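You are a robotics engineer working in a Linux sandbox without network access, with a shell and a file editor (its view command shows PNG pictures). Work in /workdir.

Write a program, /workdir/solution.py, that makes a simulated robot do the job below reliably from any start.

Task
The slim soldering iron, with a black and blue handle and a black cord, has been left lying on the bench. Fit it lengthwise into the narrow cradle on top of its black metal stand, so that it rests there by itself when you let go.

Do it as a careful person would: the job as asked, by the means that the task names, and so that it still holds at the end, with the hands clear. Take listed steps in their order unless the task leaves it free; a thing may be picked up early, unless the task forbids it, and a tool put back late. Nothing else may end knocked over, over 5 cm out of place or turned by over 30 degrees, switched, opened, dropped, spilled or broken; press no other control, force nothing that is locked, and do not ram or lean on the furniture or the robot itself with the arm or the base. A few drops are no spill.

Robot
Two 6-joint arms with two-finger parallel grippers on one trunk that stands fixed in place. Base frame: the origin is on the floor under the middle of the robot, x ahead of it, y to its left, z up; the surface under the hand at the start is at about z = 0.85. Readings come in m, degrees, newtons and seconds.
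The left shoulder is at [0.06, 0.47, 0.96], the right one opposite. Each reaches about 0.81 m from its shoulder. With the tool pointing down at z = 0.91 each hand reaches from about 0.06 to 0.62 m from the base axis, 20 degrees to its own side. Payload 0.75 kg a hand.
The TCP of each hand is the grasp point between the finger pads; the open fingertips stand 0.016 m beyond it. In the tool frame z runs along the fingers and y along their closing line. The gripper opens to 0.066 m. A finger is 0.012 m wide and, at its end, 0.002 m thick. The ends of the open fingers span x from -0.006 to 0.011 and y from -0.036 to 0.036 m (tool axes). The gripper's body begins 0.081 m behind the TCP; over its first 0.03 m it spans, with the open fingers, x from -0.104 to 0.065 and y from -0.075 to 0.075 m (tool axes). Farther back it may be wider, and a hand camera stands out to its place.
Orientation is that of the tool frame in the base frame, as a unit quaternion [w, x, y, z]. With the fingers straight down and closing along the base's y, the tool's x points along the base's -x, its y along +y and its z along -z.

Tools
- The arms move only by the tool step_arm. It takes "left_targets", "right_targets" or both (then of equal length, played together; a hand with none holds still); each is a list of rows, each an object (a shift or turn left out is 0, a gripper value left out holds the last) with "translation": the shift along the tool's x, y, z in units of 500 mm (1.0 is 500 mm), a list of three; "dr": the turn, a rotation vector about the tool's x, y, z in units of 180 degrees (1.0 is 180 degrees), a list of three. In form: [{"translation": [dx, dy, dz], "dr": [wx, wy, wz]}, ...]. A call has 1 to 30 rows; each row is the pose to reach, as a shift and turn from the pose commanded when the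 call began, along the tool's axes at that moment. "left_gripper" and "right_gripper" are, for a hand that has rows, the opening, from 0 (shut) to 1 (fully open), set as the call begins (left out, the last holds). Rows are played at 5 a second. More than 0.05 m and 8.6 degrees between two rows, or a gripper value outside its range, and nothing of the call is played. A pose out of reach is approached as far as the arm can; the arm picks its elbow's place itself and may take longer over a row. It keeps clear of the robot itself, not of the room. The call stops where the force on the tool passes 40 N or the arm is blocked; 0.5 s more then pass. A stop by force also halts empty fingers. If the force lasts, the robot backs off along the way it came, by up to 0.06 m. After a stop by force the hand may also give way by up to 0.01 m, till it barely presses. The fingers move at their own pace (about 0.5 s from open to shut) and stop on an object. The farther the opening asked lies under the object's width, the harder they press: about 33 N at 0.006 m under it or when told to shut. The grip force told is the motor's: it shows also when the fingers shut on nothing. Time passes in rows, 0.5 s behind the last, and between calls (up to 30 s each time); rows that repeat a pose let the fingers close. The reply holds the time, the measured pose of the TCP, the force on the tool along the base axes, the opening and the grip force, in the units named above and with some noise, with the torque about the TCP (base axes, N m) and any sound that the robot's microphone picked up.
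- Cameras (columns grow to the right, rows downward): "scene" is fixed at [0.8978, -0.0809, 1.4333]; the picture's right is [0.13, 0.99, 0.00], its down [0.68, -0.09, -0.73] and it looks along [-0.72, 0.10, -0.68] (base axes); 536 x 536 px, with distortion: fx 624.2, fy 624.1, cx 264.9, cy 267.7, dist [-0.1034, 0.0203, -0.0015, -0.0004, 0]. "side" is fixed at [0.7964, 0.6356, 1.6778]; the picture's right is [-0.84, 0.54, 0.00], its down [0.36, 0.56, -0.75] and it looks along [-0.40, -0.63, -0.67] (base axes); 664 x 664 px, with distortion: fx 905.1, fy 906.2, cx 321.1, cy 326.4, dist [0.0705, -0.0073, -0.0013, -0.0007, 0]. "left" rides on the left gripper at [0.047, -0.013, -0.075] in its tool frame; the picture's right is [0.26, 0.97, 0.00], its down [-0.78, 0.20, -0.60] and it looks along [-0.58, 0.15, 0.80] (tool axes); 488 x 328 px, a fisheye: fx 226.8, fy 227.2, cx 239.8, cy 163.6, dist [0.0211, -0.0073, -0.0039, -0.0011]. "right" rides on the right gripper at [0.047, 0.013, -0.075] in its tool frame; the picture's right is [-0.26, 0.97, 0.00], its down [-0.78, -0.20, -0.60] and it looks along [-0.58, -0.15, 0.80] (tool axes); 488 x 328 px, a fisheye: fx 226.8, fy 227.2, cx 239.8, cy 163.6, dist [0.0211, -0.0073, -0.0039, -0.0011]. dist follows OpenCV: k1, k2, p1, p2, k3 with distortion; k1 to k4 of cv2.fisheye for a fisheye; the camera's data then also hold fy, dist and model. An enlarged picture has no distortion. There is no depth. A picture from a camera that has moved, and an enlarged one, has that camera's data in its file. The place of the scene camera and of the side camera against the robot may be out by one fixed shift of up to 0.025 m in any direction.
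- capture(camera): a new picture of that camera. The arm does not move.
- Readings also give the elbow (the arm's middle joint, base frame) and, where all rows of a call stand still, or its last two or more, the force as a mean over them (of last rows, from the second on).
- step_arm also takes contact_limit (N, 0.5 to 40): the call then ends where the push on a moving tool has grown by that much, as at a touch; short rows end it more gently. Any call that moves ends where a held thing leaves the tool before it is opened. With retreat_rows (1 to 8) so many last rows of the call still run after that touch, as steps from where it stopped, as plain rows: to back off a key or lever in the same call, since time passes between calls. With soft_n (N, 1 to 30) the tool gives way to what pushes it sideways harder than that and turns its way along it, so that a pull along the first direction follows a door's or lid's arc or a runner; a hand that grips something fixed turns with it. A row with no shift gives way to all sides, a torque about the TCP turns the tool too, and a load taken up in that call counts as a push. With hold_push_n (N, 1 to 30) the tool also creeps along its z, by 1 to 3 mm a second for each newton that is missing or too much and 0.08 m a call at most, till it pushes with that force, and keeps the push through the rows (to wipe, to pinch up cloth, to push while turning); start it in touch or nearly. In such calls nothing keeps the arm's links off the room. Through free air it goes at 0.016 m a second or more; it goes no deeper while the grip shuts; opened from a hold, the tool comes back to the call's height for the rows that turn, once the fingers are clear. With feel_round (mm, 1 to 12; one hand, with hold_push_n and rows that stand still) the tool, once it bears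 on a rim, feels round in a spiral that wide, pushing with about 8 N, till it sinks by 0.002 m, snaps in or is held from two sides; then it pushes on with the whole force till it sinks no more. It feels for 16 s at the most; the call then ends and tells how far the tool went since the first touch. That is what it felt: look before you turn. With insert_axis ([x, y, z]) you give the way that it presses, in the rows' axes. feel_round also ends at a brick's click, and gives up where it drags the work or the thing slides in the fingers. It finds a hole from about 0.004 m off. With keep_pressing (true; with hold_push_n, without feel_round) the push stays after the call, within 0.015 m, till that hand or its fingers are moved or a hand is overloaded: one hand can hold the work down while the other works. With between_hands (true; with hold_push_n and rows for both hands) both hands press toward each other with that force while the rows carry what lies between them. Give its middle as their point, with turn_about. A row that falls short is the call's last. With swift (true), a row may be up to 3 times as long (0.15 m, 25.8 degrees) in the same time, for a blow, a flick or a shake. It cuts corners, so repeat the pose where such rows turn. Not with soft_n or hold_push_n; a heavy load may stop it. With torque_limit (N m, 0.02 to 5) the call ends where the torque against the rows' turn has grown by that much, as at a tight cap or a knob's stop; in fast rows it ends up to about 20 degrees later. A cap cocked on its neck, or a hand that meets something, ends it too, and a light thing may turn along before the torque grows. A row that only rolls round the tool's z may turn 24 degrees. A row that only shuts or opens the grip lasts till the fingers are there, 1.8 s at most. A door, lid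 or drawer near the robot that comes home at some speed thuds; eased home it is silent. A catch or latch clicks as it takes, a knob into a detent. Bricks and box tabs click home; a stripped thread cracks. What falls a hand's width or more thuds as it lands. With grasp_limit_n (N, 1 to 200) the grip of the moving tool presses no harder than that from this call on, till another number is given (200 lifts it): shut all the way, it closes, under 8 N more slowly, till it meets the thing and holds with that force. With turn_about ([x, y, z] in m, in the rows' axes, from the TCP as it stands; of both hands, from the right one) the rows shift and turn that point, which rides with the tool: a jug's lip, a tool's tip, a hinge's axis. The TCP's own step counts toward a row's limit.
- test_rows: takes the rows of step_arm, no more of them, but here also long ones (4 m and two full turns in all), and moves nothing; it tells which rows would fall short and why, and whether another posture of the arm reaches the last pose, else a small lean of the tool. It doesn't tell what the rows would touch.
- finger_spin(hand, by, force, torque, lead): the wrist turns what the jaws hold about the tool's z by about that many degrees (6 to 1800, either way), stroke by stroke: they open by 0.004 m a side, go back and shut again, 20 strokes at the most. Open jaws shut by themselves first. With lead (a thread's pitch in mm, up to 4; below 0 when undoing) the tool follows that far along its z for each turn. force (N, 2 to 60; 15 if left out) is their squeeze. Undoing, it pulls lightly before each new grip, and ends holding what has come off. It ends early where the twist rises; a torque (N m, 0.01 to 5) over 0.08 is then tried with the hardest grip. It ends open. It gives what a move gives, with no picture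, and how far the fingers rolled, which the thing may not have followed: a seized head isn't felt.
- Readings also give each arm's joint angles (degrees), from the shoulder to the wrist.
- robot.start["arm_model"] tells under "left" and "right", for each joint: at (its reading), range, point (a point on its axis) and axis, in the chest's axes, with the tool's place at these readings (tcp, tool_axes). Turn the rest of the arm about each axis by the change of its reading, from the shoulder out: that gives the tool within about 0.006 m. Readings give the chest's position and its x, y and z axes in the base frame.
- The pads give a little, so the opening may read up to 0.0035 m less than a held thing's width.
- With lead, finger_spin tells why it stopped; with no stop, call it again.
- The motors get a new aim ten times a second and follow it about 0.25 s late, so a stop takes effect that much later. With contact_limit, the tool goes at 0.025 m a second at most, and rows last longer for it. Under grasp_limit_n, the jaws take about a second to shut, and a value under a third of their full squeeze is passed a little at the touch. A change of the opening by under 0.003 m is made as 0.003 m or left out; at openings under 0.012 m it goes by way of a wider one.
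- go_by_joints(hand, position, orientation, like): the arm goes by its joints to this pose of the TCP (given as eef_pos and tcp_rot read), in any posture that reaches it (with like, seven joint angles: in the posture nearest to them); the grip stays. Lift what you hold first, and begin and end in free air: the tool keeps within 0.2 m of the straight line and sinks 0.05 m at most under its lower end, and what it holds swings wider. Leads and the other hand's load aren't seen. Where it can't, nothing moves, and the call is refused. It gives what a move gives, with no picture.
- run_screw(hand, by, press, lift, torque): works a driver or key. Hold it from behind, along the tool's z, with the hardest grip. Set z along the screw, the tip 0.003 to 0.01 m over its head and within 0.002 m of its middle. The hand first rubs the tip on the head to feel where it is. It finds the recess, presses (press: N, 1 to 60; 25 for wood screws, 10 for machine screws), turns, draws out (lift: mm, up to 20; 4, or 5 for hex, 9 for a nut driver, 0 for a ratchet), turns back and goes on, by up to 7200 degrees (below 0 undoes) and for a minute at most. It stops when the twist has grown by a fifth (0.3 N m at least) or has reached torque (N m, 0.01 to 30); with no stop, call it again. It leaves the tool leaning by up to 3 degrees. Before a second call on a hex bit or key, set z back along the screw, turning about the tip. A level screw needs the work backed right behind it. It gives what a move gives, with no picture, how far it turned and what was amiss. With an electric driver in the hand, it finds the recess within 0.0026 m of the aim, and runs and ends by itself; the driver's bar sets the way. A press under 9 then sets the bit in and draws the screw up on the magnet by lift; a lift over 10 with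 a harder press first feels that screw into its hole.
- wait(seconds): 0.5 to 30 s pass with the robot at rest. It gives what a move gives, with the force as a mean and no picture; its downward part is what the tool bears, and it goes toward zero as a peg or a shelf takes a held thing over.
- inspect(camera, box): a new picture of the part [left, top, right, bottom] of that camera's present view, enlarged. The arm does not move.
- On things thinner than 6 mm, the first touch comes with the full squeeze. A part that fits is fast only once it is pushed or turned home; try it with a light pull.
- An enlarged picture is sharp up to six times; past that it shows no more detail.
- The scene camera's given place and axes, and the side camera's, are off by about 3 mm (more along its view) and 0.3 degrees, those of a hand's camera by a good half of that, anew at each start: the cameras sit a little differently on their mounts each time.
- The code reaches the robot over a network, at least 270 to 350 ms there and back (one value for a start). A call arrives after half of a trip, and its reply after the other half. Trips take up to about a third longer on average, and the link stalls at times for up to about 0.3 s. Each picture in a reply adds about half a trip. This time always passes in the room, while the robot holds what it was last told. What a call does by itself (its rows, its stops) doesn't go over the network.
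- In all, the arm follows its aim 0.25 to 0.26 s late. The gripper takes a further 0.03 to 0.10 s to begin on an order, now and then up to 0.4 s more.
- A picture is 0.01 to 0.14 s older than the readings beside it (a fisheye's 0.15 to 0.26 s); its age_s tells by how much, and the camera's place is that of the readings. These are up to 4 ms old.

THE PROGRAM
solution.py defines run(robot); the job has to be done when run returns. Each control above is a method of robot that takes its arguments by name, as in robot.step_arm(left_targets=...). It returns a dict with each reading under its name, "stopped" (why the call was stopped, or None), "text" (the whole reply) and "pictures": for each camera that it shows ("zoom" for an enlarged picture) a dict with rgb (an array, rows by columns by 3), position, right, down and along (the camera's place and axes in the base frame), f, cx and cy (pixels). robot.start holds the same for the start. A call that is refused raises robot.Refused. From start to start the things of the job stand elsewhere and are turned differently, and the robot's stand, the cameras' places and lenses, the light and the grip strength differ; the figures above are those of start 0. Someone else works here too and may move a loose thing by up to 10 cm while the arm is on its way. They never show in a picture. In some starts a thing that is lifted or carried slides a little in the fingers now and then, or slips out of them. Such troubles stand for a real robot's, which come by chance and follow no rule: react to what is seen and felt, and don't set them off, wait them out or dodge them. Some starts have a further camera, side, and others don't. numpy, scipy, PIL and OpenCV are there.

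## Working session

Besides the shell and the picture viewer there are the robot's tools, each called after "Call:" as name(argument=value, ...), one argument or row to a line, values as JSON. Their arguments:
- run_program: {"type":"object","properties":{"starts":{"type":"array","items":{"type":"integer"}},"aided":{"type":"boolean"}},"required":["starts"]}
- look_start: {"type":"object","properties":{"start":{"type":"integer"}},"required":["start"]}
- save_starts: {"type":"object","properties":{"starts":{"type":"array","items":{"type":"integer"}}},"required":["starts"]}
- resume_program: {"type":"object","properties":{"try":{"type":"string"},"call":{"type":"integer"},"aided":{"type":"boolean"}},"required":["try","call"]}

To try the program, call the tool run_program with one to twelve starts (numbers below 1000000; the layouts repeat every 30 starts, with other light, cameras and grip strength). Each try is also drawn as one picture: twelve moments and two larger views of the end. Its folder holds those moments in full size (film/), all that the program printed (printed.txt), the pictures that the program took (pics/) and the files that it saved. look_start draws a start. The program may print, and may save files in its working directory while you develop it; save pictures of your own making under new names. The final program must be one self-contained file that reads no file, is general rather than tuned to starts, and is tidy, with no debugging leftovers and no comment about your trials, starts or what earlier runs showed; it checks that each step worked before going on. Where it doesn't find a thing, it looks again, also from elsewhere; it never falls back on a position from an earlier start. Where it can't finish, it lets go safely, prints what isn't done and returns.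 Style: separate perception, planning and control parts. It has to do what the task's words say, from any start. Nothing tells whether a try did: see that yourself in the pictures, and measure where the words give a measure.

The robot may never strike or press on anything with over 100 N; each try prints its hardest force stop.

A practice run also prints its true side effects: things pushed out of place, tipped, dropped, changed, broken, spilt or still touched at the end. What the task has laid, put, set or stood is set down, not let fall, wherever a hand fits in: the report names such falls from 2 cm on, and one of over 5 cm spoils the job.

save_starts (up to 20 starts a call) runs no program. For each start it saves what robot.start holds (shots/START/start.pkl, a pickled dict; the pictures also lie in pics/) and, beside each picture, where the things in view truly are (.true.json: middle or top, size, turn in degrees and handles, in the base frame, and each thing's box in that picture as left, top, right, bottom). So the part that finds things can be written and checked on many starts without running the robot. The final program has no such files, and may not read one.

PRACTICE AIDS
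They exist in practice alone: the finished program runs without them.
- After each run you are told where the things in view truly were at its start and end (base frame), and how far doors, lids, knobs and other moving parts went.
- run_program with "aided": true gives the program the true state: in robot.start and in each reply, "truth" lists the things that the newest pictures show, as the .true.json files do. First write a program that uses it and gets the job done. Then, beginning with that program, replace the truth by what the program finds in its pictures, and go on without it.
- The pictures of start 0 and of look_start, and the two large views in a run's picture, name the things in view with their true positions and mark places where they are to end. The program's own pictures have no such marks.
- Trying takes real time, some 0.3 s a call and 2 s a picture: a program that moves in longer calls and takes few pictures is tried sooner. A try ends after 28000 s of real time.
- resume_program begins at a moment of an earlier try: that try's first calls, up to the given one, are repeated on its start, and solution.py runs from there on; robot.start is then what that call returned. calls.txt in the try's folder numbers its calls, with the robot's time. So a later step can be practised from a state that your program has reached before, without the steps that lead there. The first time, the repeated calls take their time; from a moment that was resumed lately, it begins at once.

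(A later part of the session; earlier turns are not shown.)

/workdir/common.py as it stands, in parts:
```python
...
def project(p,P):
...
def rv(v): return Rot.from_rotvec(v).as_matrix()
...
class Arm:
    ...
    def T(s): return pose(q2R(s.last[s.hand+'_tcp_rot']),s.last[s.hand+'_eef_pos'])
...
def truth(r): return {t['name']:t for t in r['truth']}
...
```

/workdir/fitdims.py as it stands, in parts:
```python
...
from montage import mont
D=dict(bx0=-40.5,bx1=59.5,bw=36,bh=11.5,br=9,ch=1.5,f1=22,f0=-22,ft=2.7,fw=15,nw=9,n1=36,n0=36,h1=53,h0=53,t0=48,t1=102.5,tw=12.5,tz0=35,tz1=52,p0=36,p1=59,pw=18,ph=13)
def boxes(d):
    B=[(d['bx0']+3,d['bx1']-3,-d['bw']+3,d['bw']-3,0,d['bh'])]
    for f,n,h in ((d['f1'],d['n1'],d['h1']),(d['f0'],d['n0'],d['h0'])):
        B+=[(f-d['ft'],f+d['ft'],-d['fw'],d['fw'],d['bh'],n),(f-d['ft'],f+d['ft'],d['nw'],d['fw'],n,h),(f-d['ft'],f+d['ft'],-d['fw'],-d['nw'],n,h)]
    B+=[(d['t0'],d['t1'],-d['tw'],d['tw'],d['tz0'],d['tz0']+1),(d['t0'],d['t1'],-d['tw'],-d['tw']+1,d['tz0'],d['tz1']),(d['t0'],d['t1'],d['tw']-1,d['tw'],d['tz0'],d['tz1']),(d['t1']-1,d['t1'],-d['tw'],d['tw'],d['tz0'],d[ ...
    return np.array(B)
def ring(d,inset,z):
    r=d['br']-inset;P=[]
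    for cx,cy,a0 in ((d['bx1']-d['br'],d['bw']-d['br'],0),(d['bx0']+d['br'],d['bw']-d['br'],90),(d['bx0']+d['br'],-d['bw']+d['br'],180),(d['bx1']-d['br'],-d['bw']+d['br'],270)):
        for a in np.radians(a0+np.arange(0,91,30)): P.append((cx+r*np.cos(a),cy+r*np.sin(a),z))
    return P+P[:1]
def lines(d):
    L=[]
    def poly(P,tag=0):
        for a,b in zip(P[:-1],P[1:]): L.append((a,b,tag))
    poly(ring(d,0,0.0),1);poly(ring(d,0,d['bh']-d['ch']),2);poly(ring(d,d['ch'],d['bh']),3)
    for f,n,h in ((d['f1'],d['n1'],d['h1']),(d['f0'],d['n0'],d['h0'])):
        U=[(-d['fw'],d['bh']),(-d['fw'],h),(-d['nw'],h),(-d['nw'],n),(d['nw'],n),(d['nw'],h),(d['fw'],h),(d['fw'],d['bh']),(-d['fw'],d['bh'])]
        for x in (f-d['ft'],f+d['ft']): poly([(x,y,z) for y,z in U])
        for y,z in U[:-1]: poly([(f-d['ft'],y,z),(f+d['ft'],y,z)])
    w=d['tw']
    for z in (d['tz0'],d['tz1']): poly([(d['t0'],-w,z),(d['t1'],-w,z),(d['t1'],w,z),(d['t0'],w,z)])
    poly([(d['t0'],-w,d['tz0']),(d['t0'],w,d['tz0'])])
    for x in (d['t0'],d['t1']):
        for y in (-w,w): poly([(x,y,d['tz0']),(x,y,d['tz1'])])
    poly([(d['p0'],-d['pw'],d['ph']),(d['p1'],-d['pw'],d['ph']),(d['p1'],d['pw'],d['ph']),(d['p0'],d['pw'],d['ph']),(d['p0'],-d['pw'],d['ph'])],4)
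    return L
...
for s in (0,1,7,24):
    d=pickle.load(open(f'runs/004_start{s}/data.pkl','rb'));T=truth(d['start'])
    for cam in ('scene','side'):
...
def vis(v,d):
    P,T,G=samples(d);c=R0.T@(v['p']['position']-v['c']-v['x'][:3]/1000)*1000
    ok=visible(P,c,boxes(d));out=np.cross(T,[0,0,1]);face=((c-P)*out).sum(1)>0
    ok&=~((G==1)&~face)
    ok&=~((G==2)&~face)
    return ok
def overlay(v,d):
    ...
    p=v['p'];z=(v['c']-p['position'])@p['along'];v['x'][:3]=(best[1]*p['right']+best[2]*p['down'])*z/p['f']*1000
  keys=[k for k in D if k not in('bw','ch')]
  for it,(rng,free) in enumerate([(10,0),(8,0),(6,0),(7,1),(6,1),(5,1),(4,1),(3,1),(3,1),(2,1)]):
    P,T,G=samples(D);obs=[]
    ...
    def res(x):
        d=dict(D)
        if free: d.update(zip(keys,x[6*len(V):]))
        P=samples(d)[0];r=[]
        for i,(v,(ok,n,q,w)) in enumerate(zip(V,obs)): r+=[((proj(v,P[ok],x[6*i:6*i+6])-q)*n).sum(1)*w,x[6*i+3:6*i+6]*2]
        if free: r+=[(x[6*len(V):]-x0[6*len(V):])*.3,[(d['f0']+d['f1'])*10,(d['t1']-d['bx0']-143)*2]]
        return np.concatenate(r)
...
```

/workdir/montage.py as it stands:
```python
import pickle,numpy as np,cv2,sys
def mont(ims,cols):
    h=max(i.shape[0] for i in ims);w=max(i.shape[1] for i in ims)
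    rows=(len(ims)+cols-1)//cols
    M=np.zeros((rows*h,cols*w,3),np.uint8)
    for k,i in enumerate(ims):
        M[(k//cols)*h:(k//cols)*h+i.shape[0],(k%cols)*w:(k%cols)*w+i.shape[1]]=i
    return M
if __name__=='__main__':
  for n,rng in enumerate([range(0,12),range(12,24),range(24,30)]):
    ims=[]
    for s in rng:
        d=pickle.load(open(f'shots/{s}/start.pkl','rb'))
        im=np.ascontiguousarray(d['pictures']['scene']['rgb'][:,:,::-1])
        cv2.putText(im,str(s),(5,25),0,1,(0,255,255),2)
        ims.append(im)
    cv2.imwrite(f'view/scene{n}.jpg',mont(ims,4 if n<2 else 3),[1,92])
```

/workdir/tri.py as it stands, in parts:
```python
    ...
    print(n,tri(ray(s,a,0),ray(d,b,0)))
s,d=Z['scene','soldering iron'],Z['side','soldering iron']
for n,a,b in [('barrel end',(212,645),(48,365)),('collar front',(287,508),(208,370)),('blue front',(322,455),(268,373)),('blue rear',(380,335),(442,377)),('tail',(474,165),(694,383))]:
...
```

View /workdir/view/z.jpg

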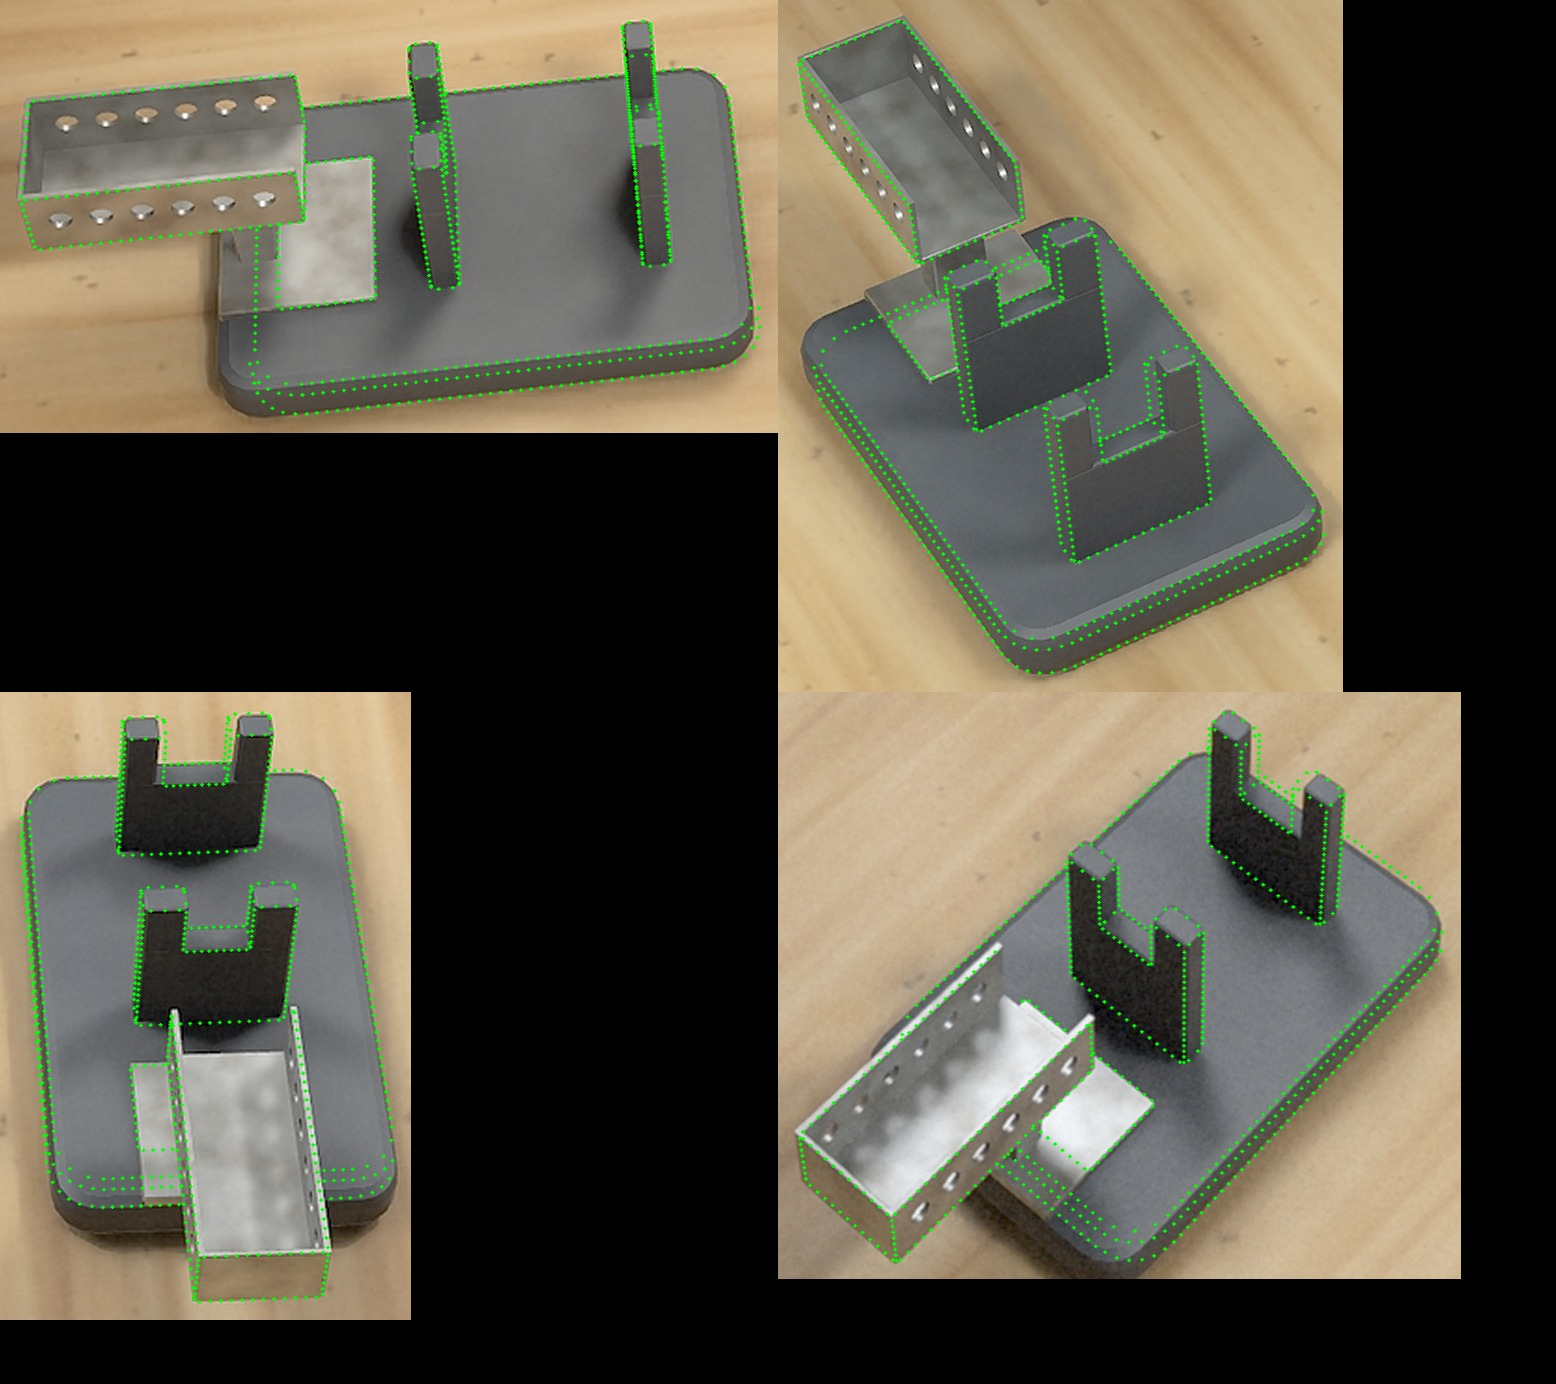

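```bash
cd /workdir; python3 - <<'E'
s=open('fitdims.py').read()
s=s.replace("D=dict(bx0=-40.5,bx1=59.5,bw=36,bh=11.5,br=9,ch=1.5,f1=22,f0=-22,ft=2.7,fw=15,nw=9,n1=36,n0=36,h1=53,h0=53,t0=48,t1=102.5,tw=12.5,tz0=35,tz1=52,p0=36,p1=59,pw=18,ph=13)",
"D=dict(bx0=-40.5,bx1=69.5,bw=36,bh=12,br=10,ch=1.5,f1=22,f0=-22,ft=3,fw1=15.5,fw0=15.7,nw1=7.5,nw0=8.5,n1=38,n0=36.5,h1=53,h0=53,t0=48,t1=102.5,tw=12.3,tz0=35,tz1=52,p0=36,p1=69,pw=18,ph=13,z0=2)")
s=s.replace("for f,n,h in ((d['f1'],d['n1'],d['h1']),(d['f0'],d['n0'],d['h0'])):","for f,n,h,fw,nw in ((d['f1'],d['n1'],d['h1'],d['fw1'],d['nw1']),(d['f0'],d['n0'],d['h0'],d['fw0'],d['nw0'])):")
s=s.replace("d['fw']","fw").replace("d['nw']","nw").replace("ring(d,0,0.0)","ring(d,0,d['z0'])")
s=s.replace("(d['t1']-d['bx0']-143)*2]","(d['t1']-d['bx0']-143)*2,(d['h1']-53)*10]")
s=s.replace("[(10,0),(8,0),(6,0),(7,1),(6,1),(5,1),(4,1),(3,1),(3,1),(2,1)]","[(10,0),(8,0),(6,0),(4,0),(4,1),(3,1),(3,1),(2.5,1),(2,1),(2,1)]")
s=s.replace("    ok&=~((G==2)&~face)\n","    ok&=~((G==2)&face)\n    ok&=G!=3\n")
open('fitdims.py','w').write(s)
E
python3 fitdims.py
```

```text
{'bx0': -41.7, 'bx1': 69.93, 'bw': 36.0, 'bh': 11.59, 'br': 9.04, 'ch': 1.5, 'f1': 22.37, 'f0': -22.37, 'ft': 2.95, 'fw1': 15.89, 'fw0': 15.92, 'nw1': 7.08, 'nw0': 8.89, 'n1': 37.97, 'n0': 36.16, 'h1': 53.0, 'h0': 52.98, 't0': 49.01, 't1': 103.34, 'tw': 12.67, 'tz0': 34.83, 'tz1': 51.42, 'p0': 36.82, 'p1': 69.46, 'pw': 18.24, 'ph': 13.07, 'z0': 0.39}
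0 [ -2.26 -16.41  -7.32  -0.6    0.31   0.03]
0 [  5.54 -26.89 -10.54  -0.05   0.06   0.26]
1 [-15.88  11.33  -0.38  -0.93   0.16  -0.03]
1 [-17.42  -3.4   -8.69   0.16   0.15   0.24]
7 [-1.07 -7.52 -2.44  1.09 -0.1  -0.28]
7 [  0.77 -20.25  -1.27   0.28   0.04   0.12]
24 [-12.46   6.49  -3.17   0.3    0.57  -0.19]
24 [-11.78  13.01  -5.21  -1.73   0.09  -0.11]
```

View /workdir/view/z.jpg

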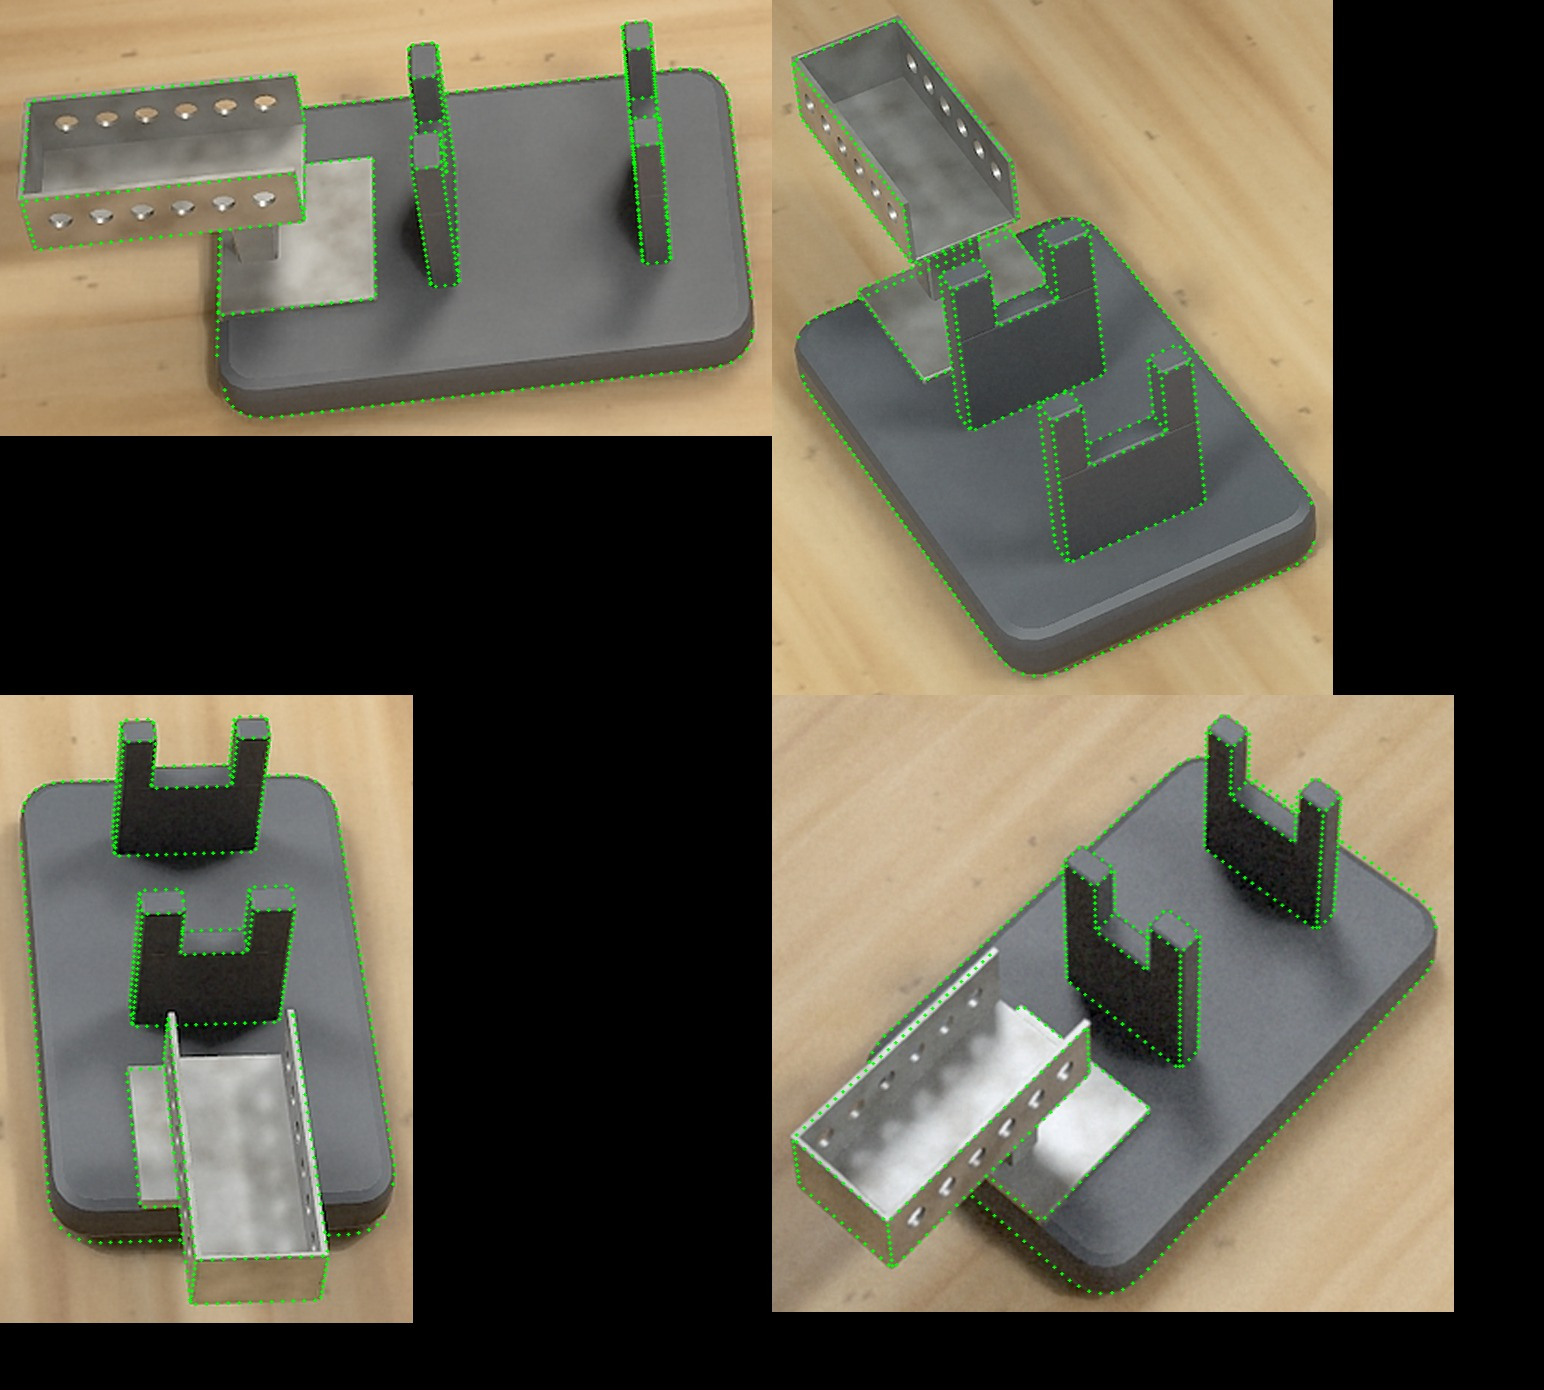

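```bash
cd /workdir; sed -i "s/(d\['t1'\]-d\['bx0'\]-143)\*2,(d\['h1'\]-53)\*10\]/(d['t1']-d['bx0']-143)*100,(d['h1']-52.6)*10]/; s/if k not in('bw','ch')/if k not in('ch',)/" fitdims.py; echo "  pickle.dump([(v['s'],v['x'],v['c']) for v in V],open('offs.pkl','wb'))" >> fitdims.py; python3 fitdims.py
cat > fitiron.py <<'E'
import pickle,numpy as np,cv2
from common import *
from scipy.ndimage import map_coordinates
O=pickle.load(open('offs.pkl','rb'));k=0;ims=[]
for s in (0,1,7,24):
    d=pickle.load(open(f'runs/004_start{s}/data.pkl','rb'));T=truth(d['start'])['soldering iron']
    for cam in ('scene','side'):
        x=O[k][1];c0=O[k][2];k+=1;p=d[cam,'soldering iron']
        R=rv(x[3:]/100);c=R@(np.array(T['centre'])-c0)+c0+x[:3]/1000
        y=np.radians(T['yaw']);t=np.radians(T['tilt']);a=R@np.array([np.cos(y)*np.cos(t),np.sin(y)*np.cos(t),np.sin(t)])
        n=np.cross(a,c-p['position']);n/=np.linalg.norm(n)
        S,W=np.meshgrid(np.arange(-95,95,.1),np.arange(-11,11,.1))
        uv=project(p,c+(S.ravel()[:,None]*a+W.ravel()[:,None]*n)/1000).reshape(*S.shape,2).astype(np.float32)
        im=cv2.remap(np.ascontiguousarray(p['rgb'][:,:,::-1]),uv[...,0],uv[...,1],cv2.INTER_CUBIC)
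        for q in range(-90,91,10):
            cv2.line(im,((q+95)*10,0),((q+95)*10,14),(255,255,255));cv2.putText(im,str(q),((q+95)*10+3,14),0,.45,(0,0,0))
        print(s,cam,T['tilt'],T['foot_top_z'])
        ims.append(im)
cv2.imwrite('view/z.jpg',np.vstack(ims[:6]),[1,92]);pickle.dump(ims,open('straight.pkl','wb'))
E
python3 fitiron.py
```

```text
{'bx0': -41.12, 'bx1': 68.95, 'bw': 35.49, 'bh': 11.78, 'br': 8.91, 'ch': 1.5, 'f1': 22.05, 'f0': -22.05, 'ft': 2.91, 'fw1': 15.67, 'fw0': 15.7, 'nw1': 6.98, 'nw0': 8.77, 'n1': 37.78, 'n0': 36.01, 'h1': 52.6, 'h0': 52.59, 't0': 48.31, 't1': 101.88, 'tw': 12.49, 'tz0': 34.69, 'tz1': 51.02, 'p0': 36.3, 'p1': 68.47, 'pw': 17.98, 'ph': 13.23, 'z0': 0.74}
0 [  3.66 -16.11   0.67  -0.61   0.35   0.04]
0 [  9.94 -16.29   0.98  -0.06   0.06   0.26]
1 [-17.03   5.38   8.21  -0.93   0.16  -0.03]
1 [-14.4    4.66  -0.1    0.15   0.16   0.24]
7 [  2.26 -11.62   5.05   1.04  -0.1   -0.26]
7 [  2.1  -12.39   7.11   0.28   0.04   0.12]
24 [-5.6   6.67  3.23  0.31  0.58 -0.2 ]
24 [-11.01   6.23   8.19  -1.73   0.1   -0.11]
0 scene 2 [0.85, 0.868]
0 side 2 [0.85, 0.868]
1 scene 3 [0.849, 0.868]
1 side 3 [0.849, 0.868]
7 scene 4 [0.849, 0.868]
7 side 4 [0.849, 0.868]
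24 scene 1 [0.849, 0.868]
24 side 1 [0.849, 0.868]
```

View /workdir/view/z.jpg

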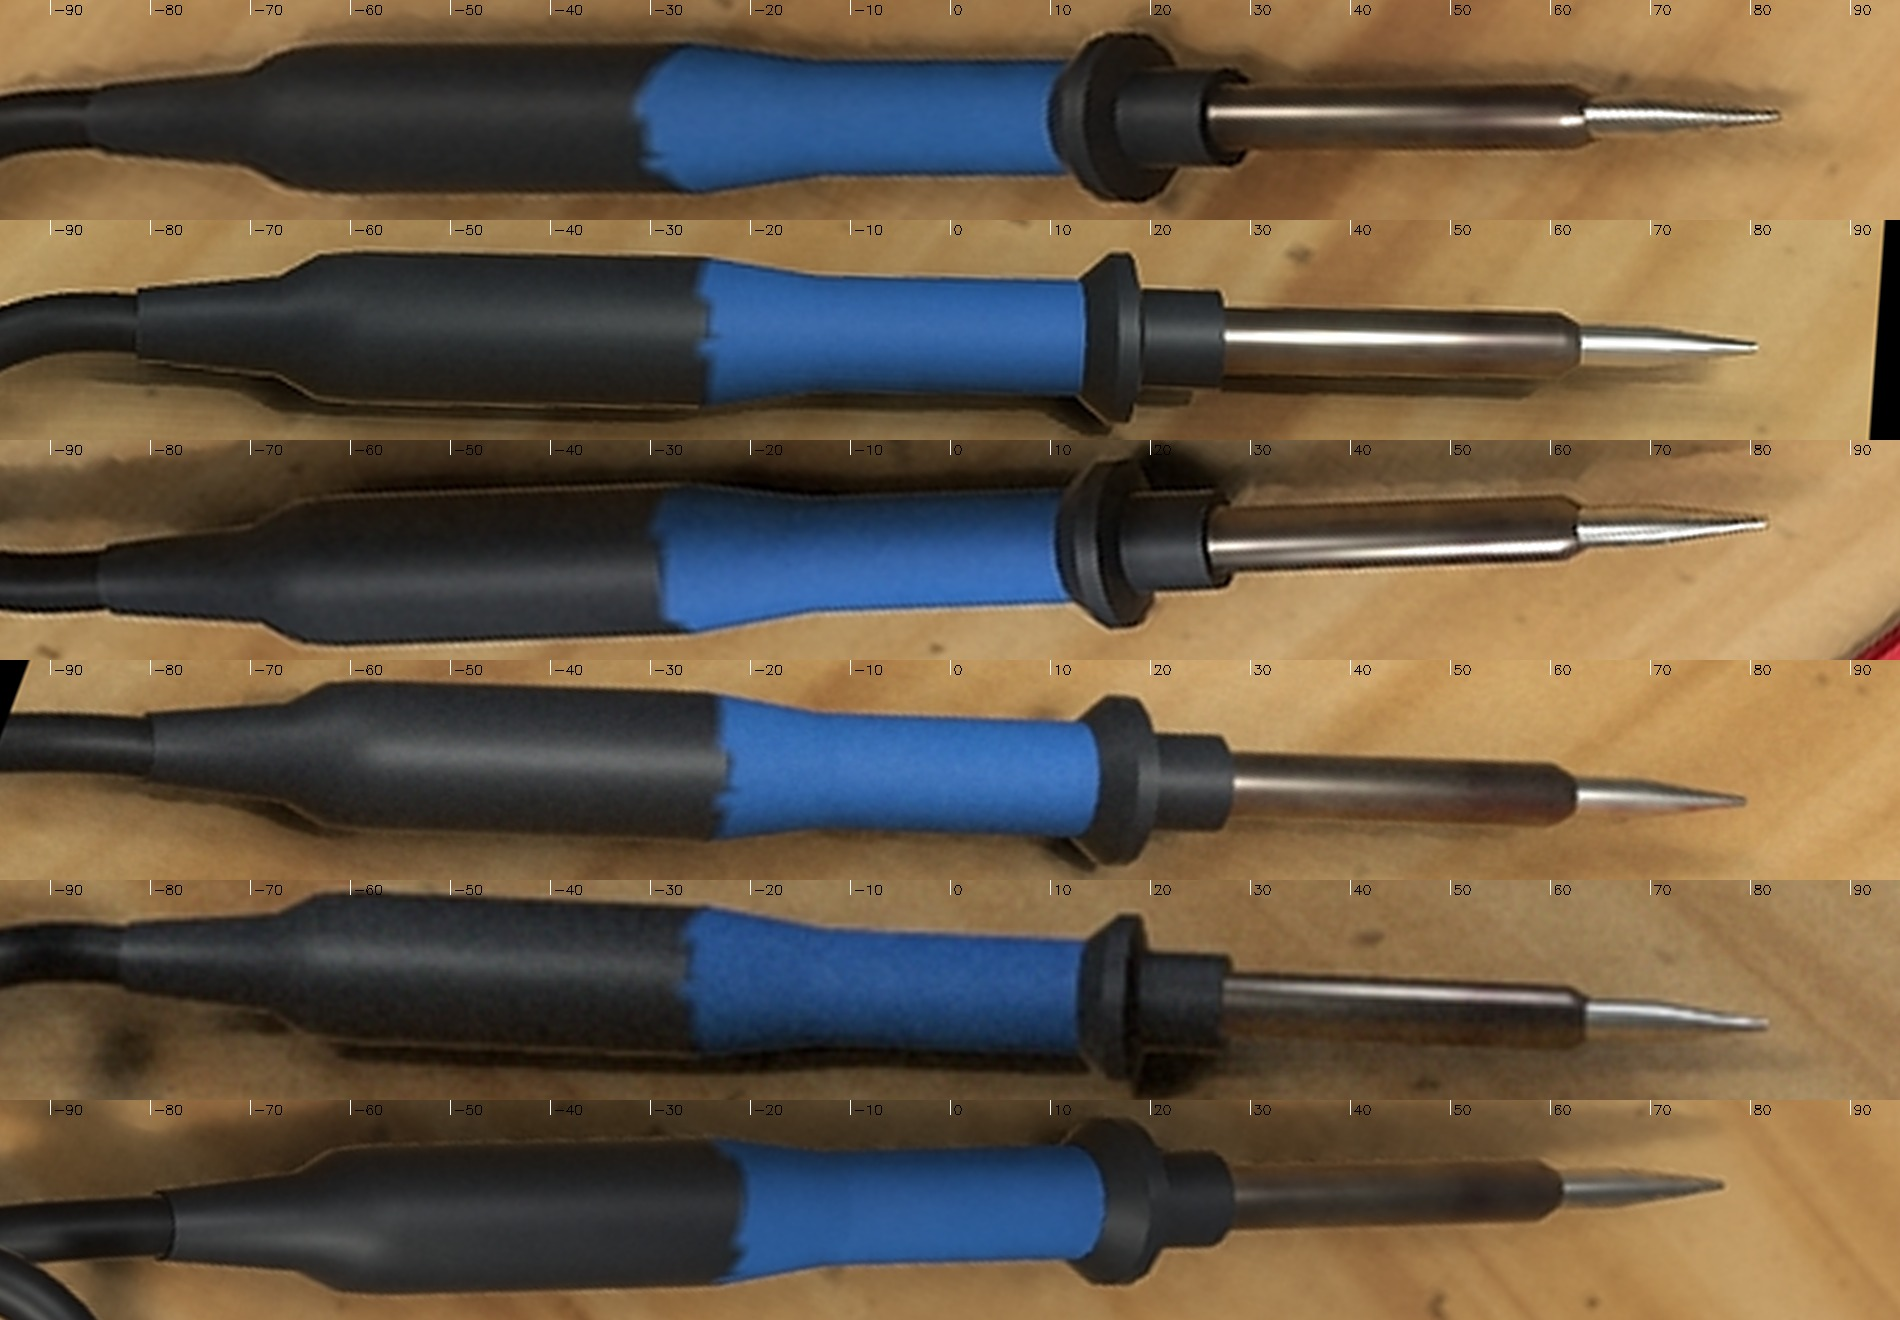

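```bash
cd /workdir; cat > colors.py <<'E'
import pickle,numpy as np,cv2
from common import *
rows=[]
for s in range(30):
    d=pickle.load(open(f'shots/{s}/start.pkl','rb'))
    for cam in ('scene','side','right'):
        im=cv2.GaussianBlur(d['pictures'][cam]['rgb'].astype(np.float32),(0,0),1)+8
        F=np.log(im[...,0]/im[...,2]);G=np.log(im[...,1]/np.sqrt(im[...,0]*im[...,2]));L=im.max(2)
        w=(F>.35)&(F<1.3)&(G>-.05)&(G<.3)&(L>70)
        r=[np.median(F[w]),np.median(G[w]),np.median(L[w]),w.mean()]
        r+=[np.percentile(F[w],5)-r[0],np.percentile(F[w],95)-r[0]]
        n=(abs(F)<.3)&(L>50)&(L<140); r+=[np.median(F[n]),np.median(G[n])]
        m=(F<-.5)&(L>70); r+=list(np.percentile(F[m],[50]))+list(np.percentile(G[m],[50])) if m.sum()>10 else [np.nan]*2
        rows.append(r)
rows=np.array(rows).reshape(30,3,-1)
np.set_printoptions(precision=2,suppress=True,linewidth=200)
print('woodF woodG woodL frac F5 F95 greyF greyG matF matG')
for c in range(3): print(np.nanpercentile(rows[:,c],[0,50,100],axis=0))
for im in pickle.load(open('straight.pkl','rb')):
    im=im[:,:,::-1].astype(float)+8;o=[]
    for sl in (im[85:135,850:1000],im[85:135,400:600],im[20:30,1400:1700],im[105:120,1300:1500]):
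        c=np.median(sl.reshape(-1,3),0);o+=[np.log(c[0]/c[2]),np.log(c[1]/np.sqrt(c[0]*c[2])),c.max()]
    print(np.array(o))
E
python3 colors.py
```

```text
woodF woodG woodL frac F5 F95 greyF greyG matF matG
[[  0.53   0.05 158.06   0.23  -0.16   0.1   -0.08  -0.03  -1.19   0.04]
 [  0.64   0.08 187.39   0.44  -0.1    0.11   0.04   0.01  -0.96   0.18]
 [  0.78   0.11 224.56   0.54  -0.08   0.14   0.22   0.03  -0.87   0.25]]
[[  0.54   0.06 159.21   0.23  -0.15   0.1   -0.07  -0.01  -1.19   0.04]
 [  0.66   0.09 188.71   0.44  -0.11   0.11   0.04   0.01  -1.     0.19]
 [  0.77   0.11 220.91   0.56  -0.09   0.12   0.19   0.04  -0.89   0.26]]
[[  0.57   0.06 147.32   0.34  -0.2    0.1   -0.02  -0.01  -1.    -0.06]
 [  0.64   0.09 197.11   0.4   -0.12   0.11   0.08   0.01  -0.83   0.17]
 [  0.8    0.11 256.3    0.49  -0.1    0.17   0.24   0.04  -0.57   0.24]]
[ -1.04   0.07 156.     0.02  -0.01  58.     0.75   0.08 177.     0.27   0.01 119.  ]
[ -1.02   0.05 174.    -0.07   0.02  70.     0.69   0.12 186.     0.14   0.02 152.  ]
[ -1.02   0.03 158.    -0.02   0.01  42.     0.59   0.07 112.     0.14   0.   174.  ]
[ -1.01   0.06 190.    -0.02   0.01  86.     0.68   0.11 209.     0.31   0.03  67.  ]
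[ -1.06   0.05 142.    -0.02   0.01  47.     0.55   0.09 162.     0.09  -0.01 156.  ]
[ -1.09   0.07 154.    -0.06   0.    64.     0.63   0.08 124.     0.4    0.03  64.  ]
[ -1.06   0.06 161.    -0.08   0.03  77.     0.57   0.1  169.     0.18   0.03  68.  ]
[ -1.     0.06 169.    -0.03   0.03  74.     0.66   0.11 174.     0.16   0.   202.5 ]
```

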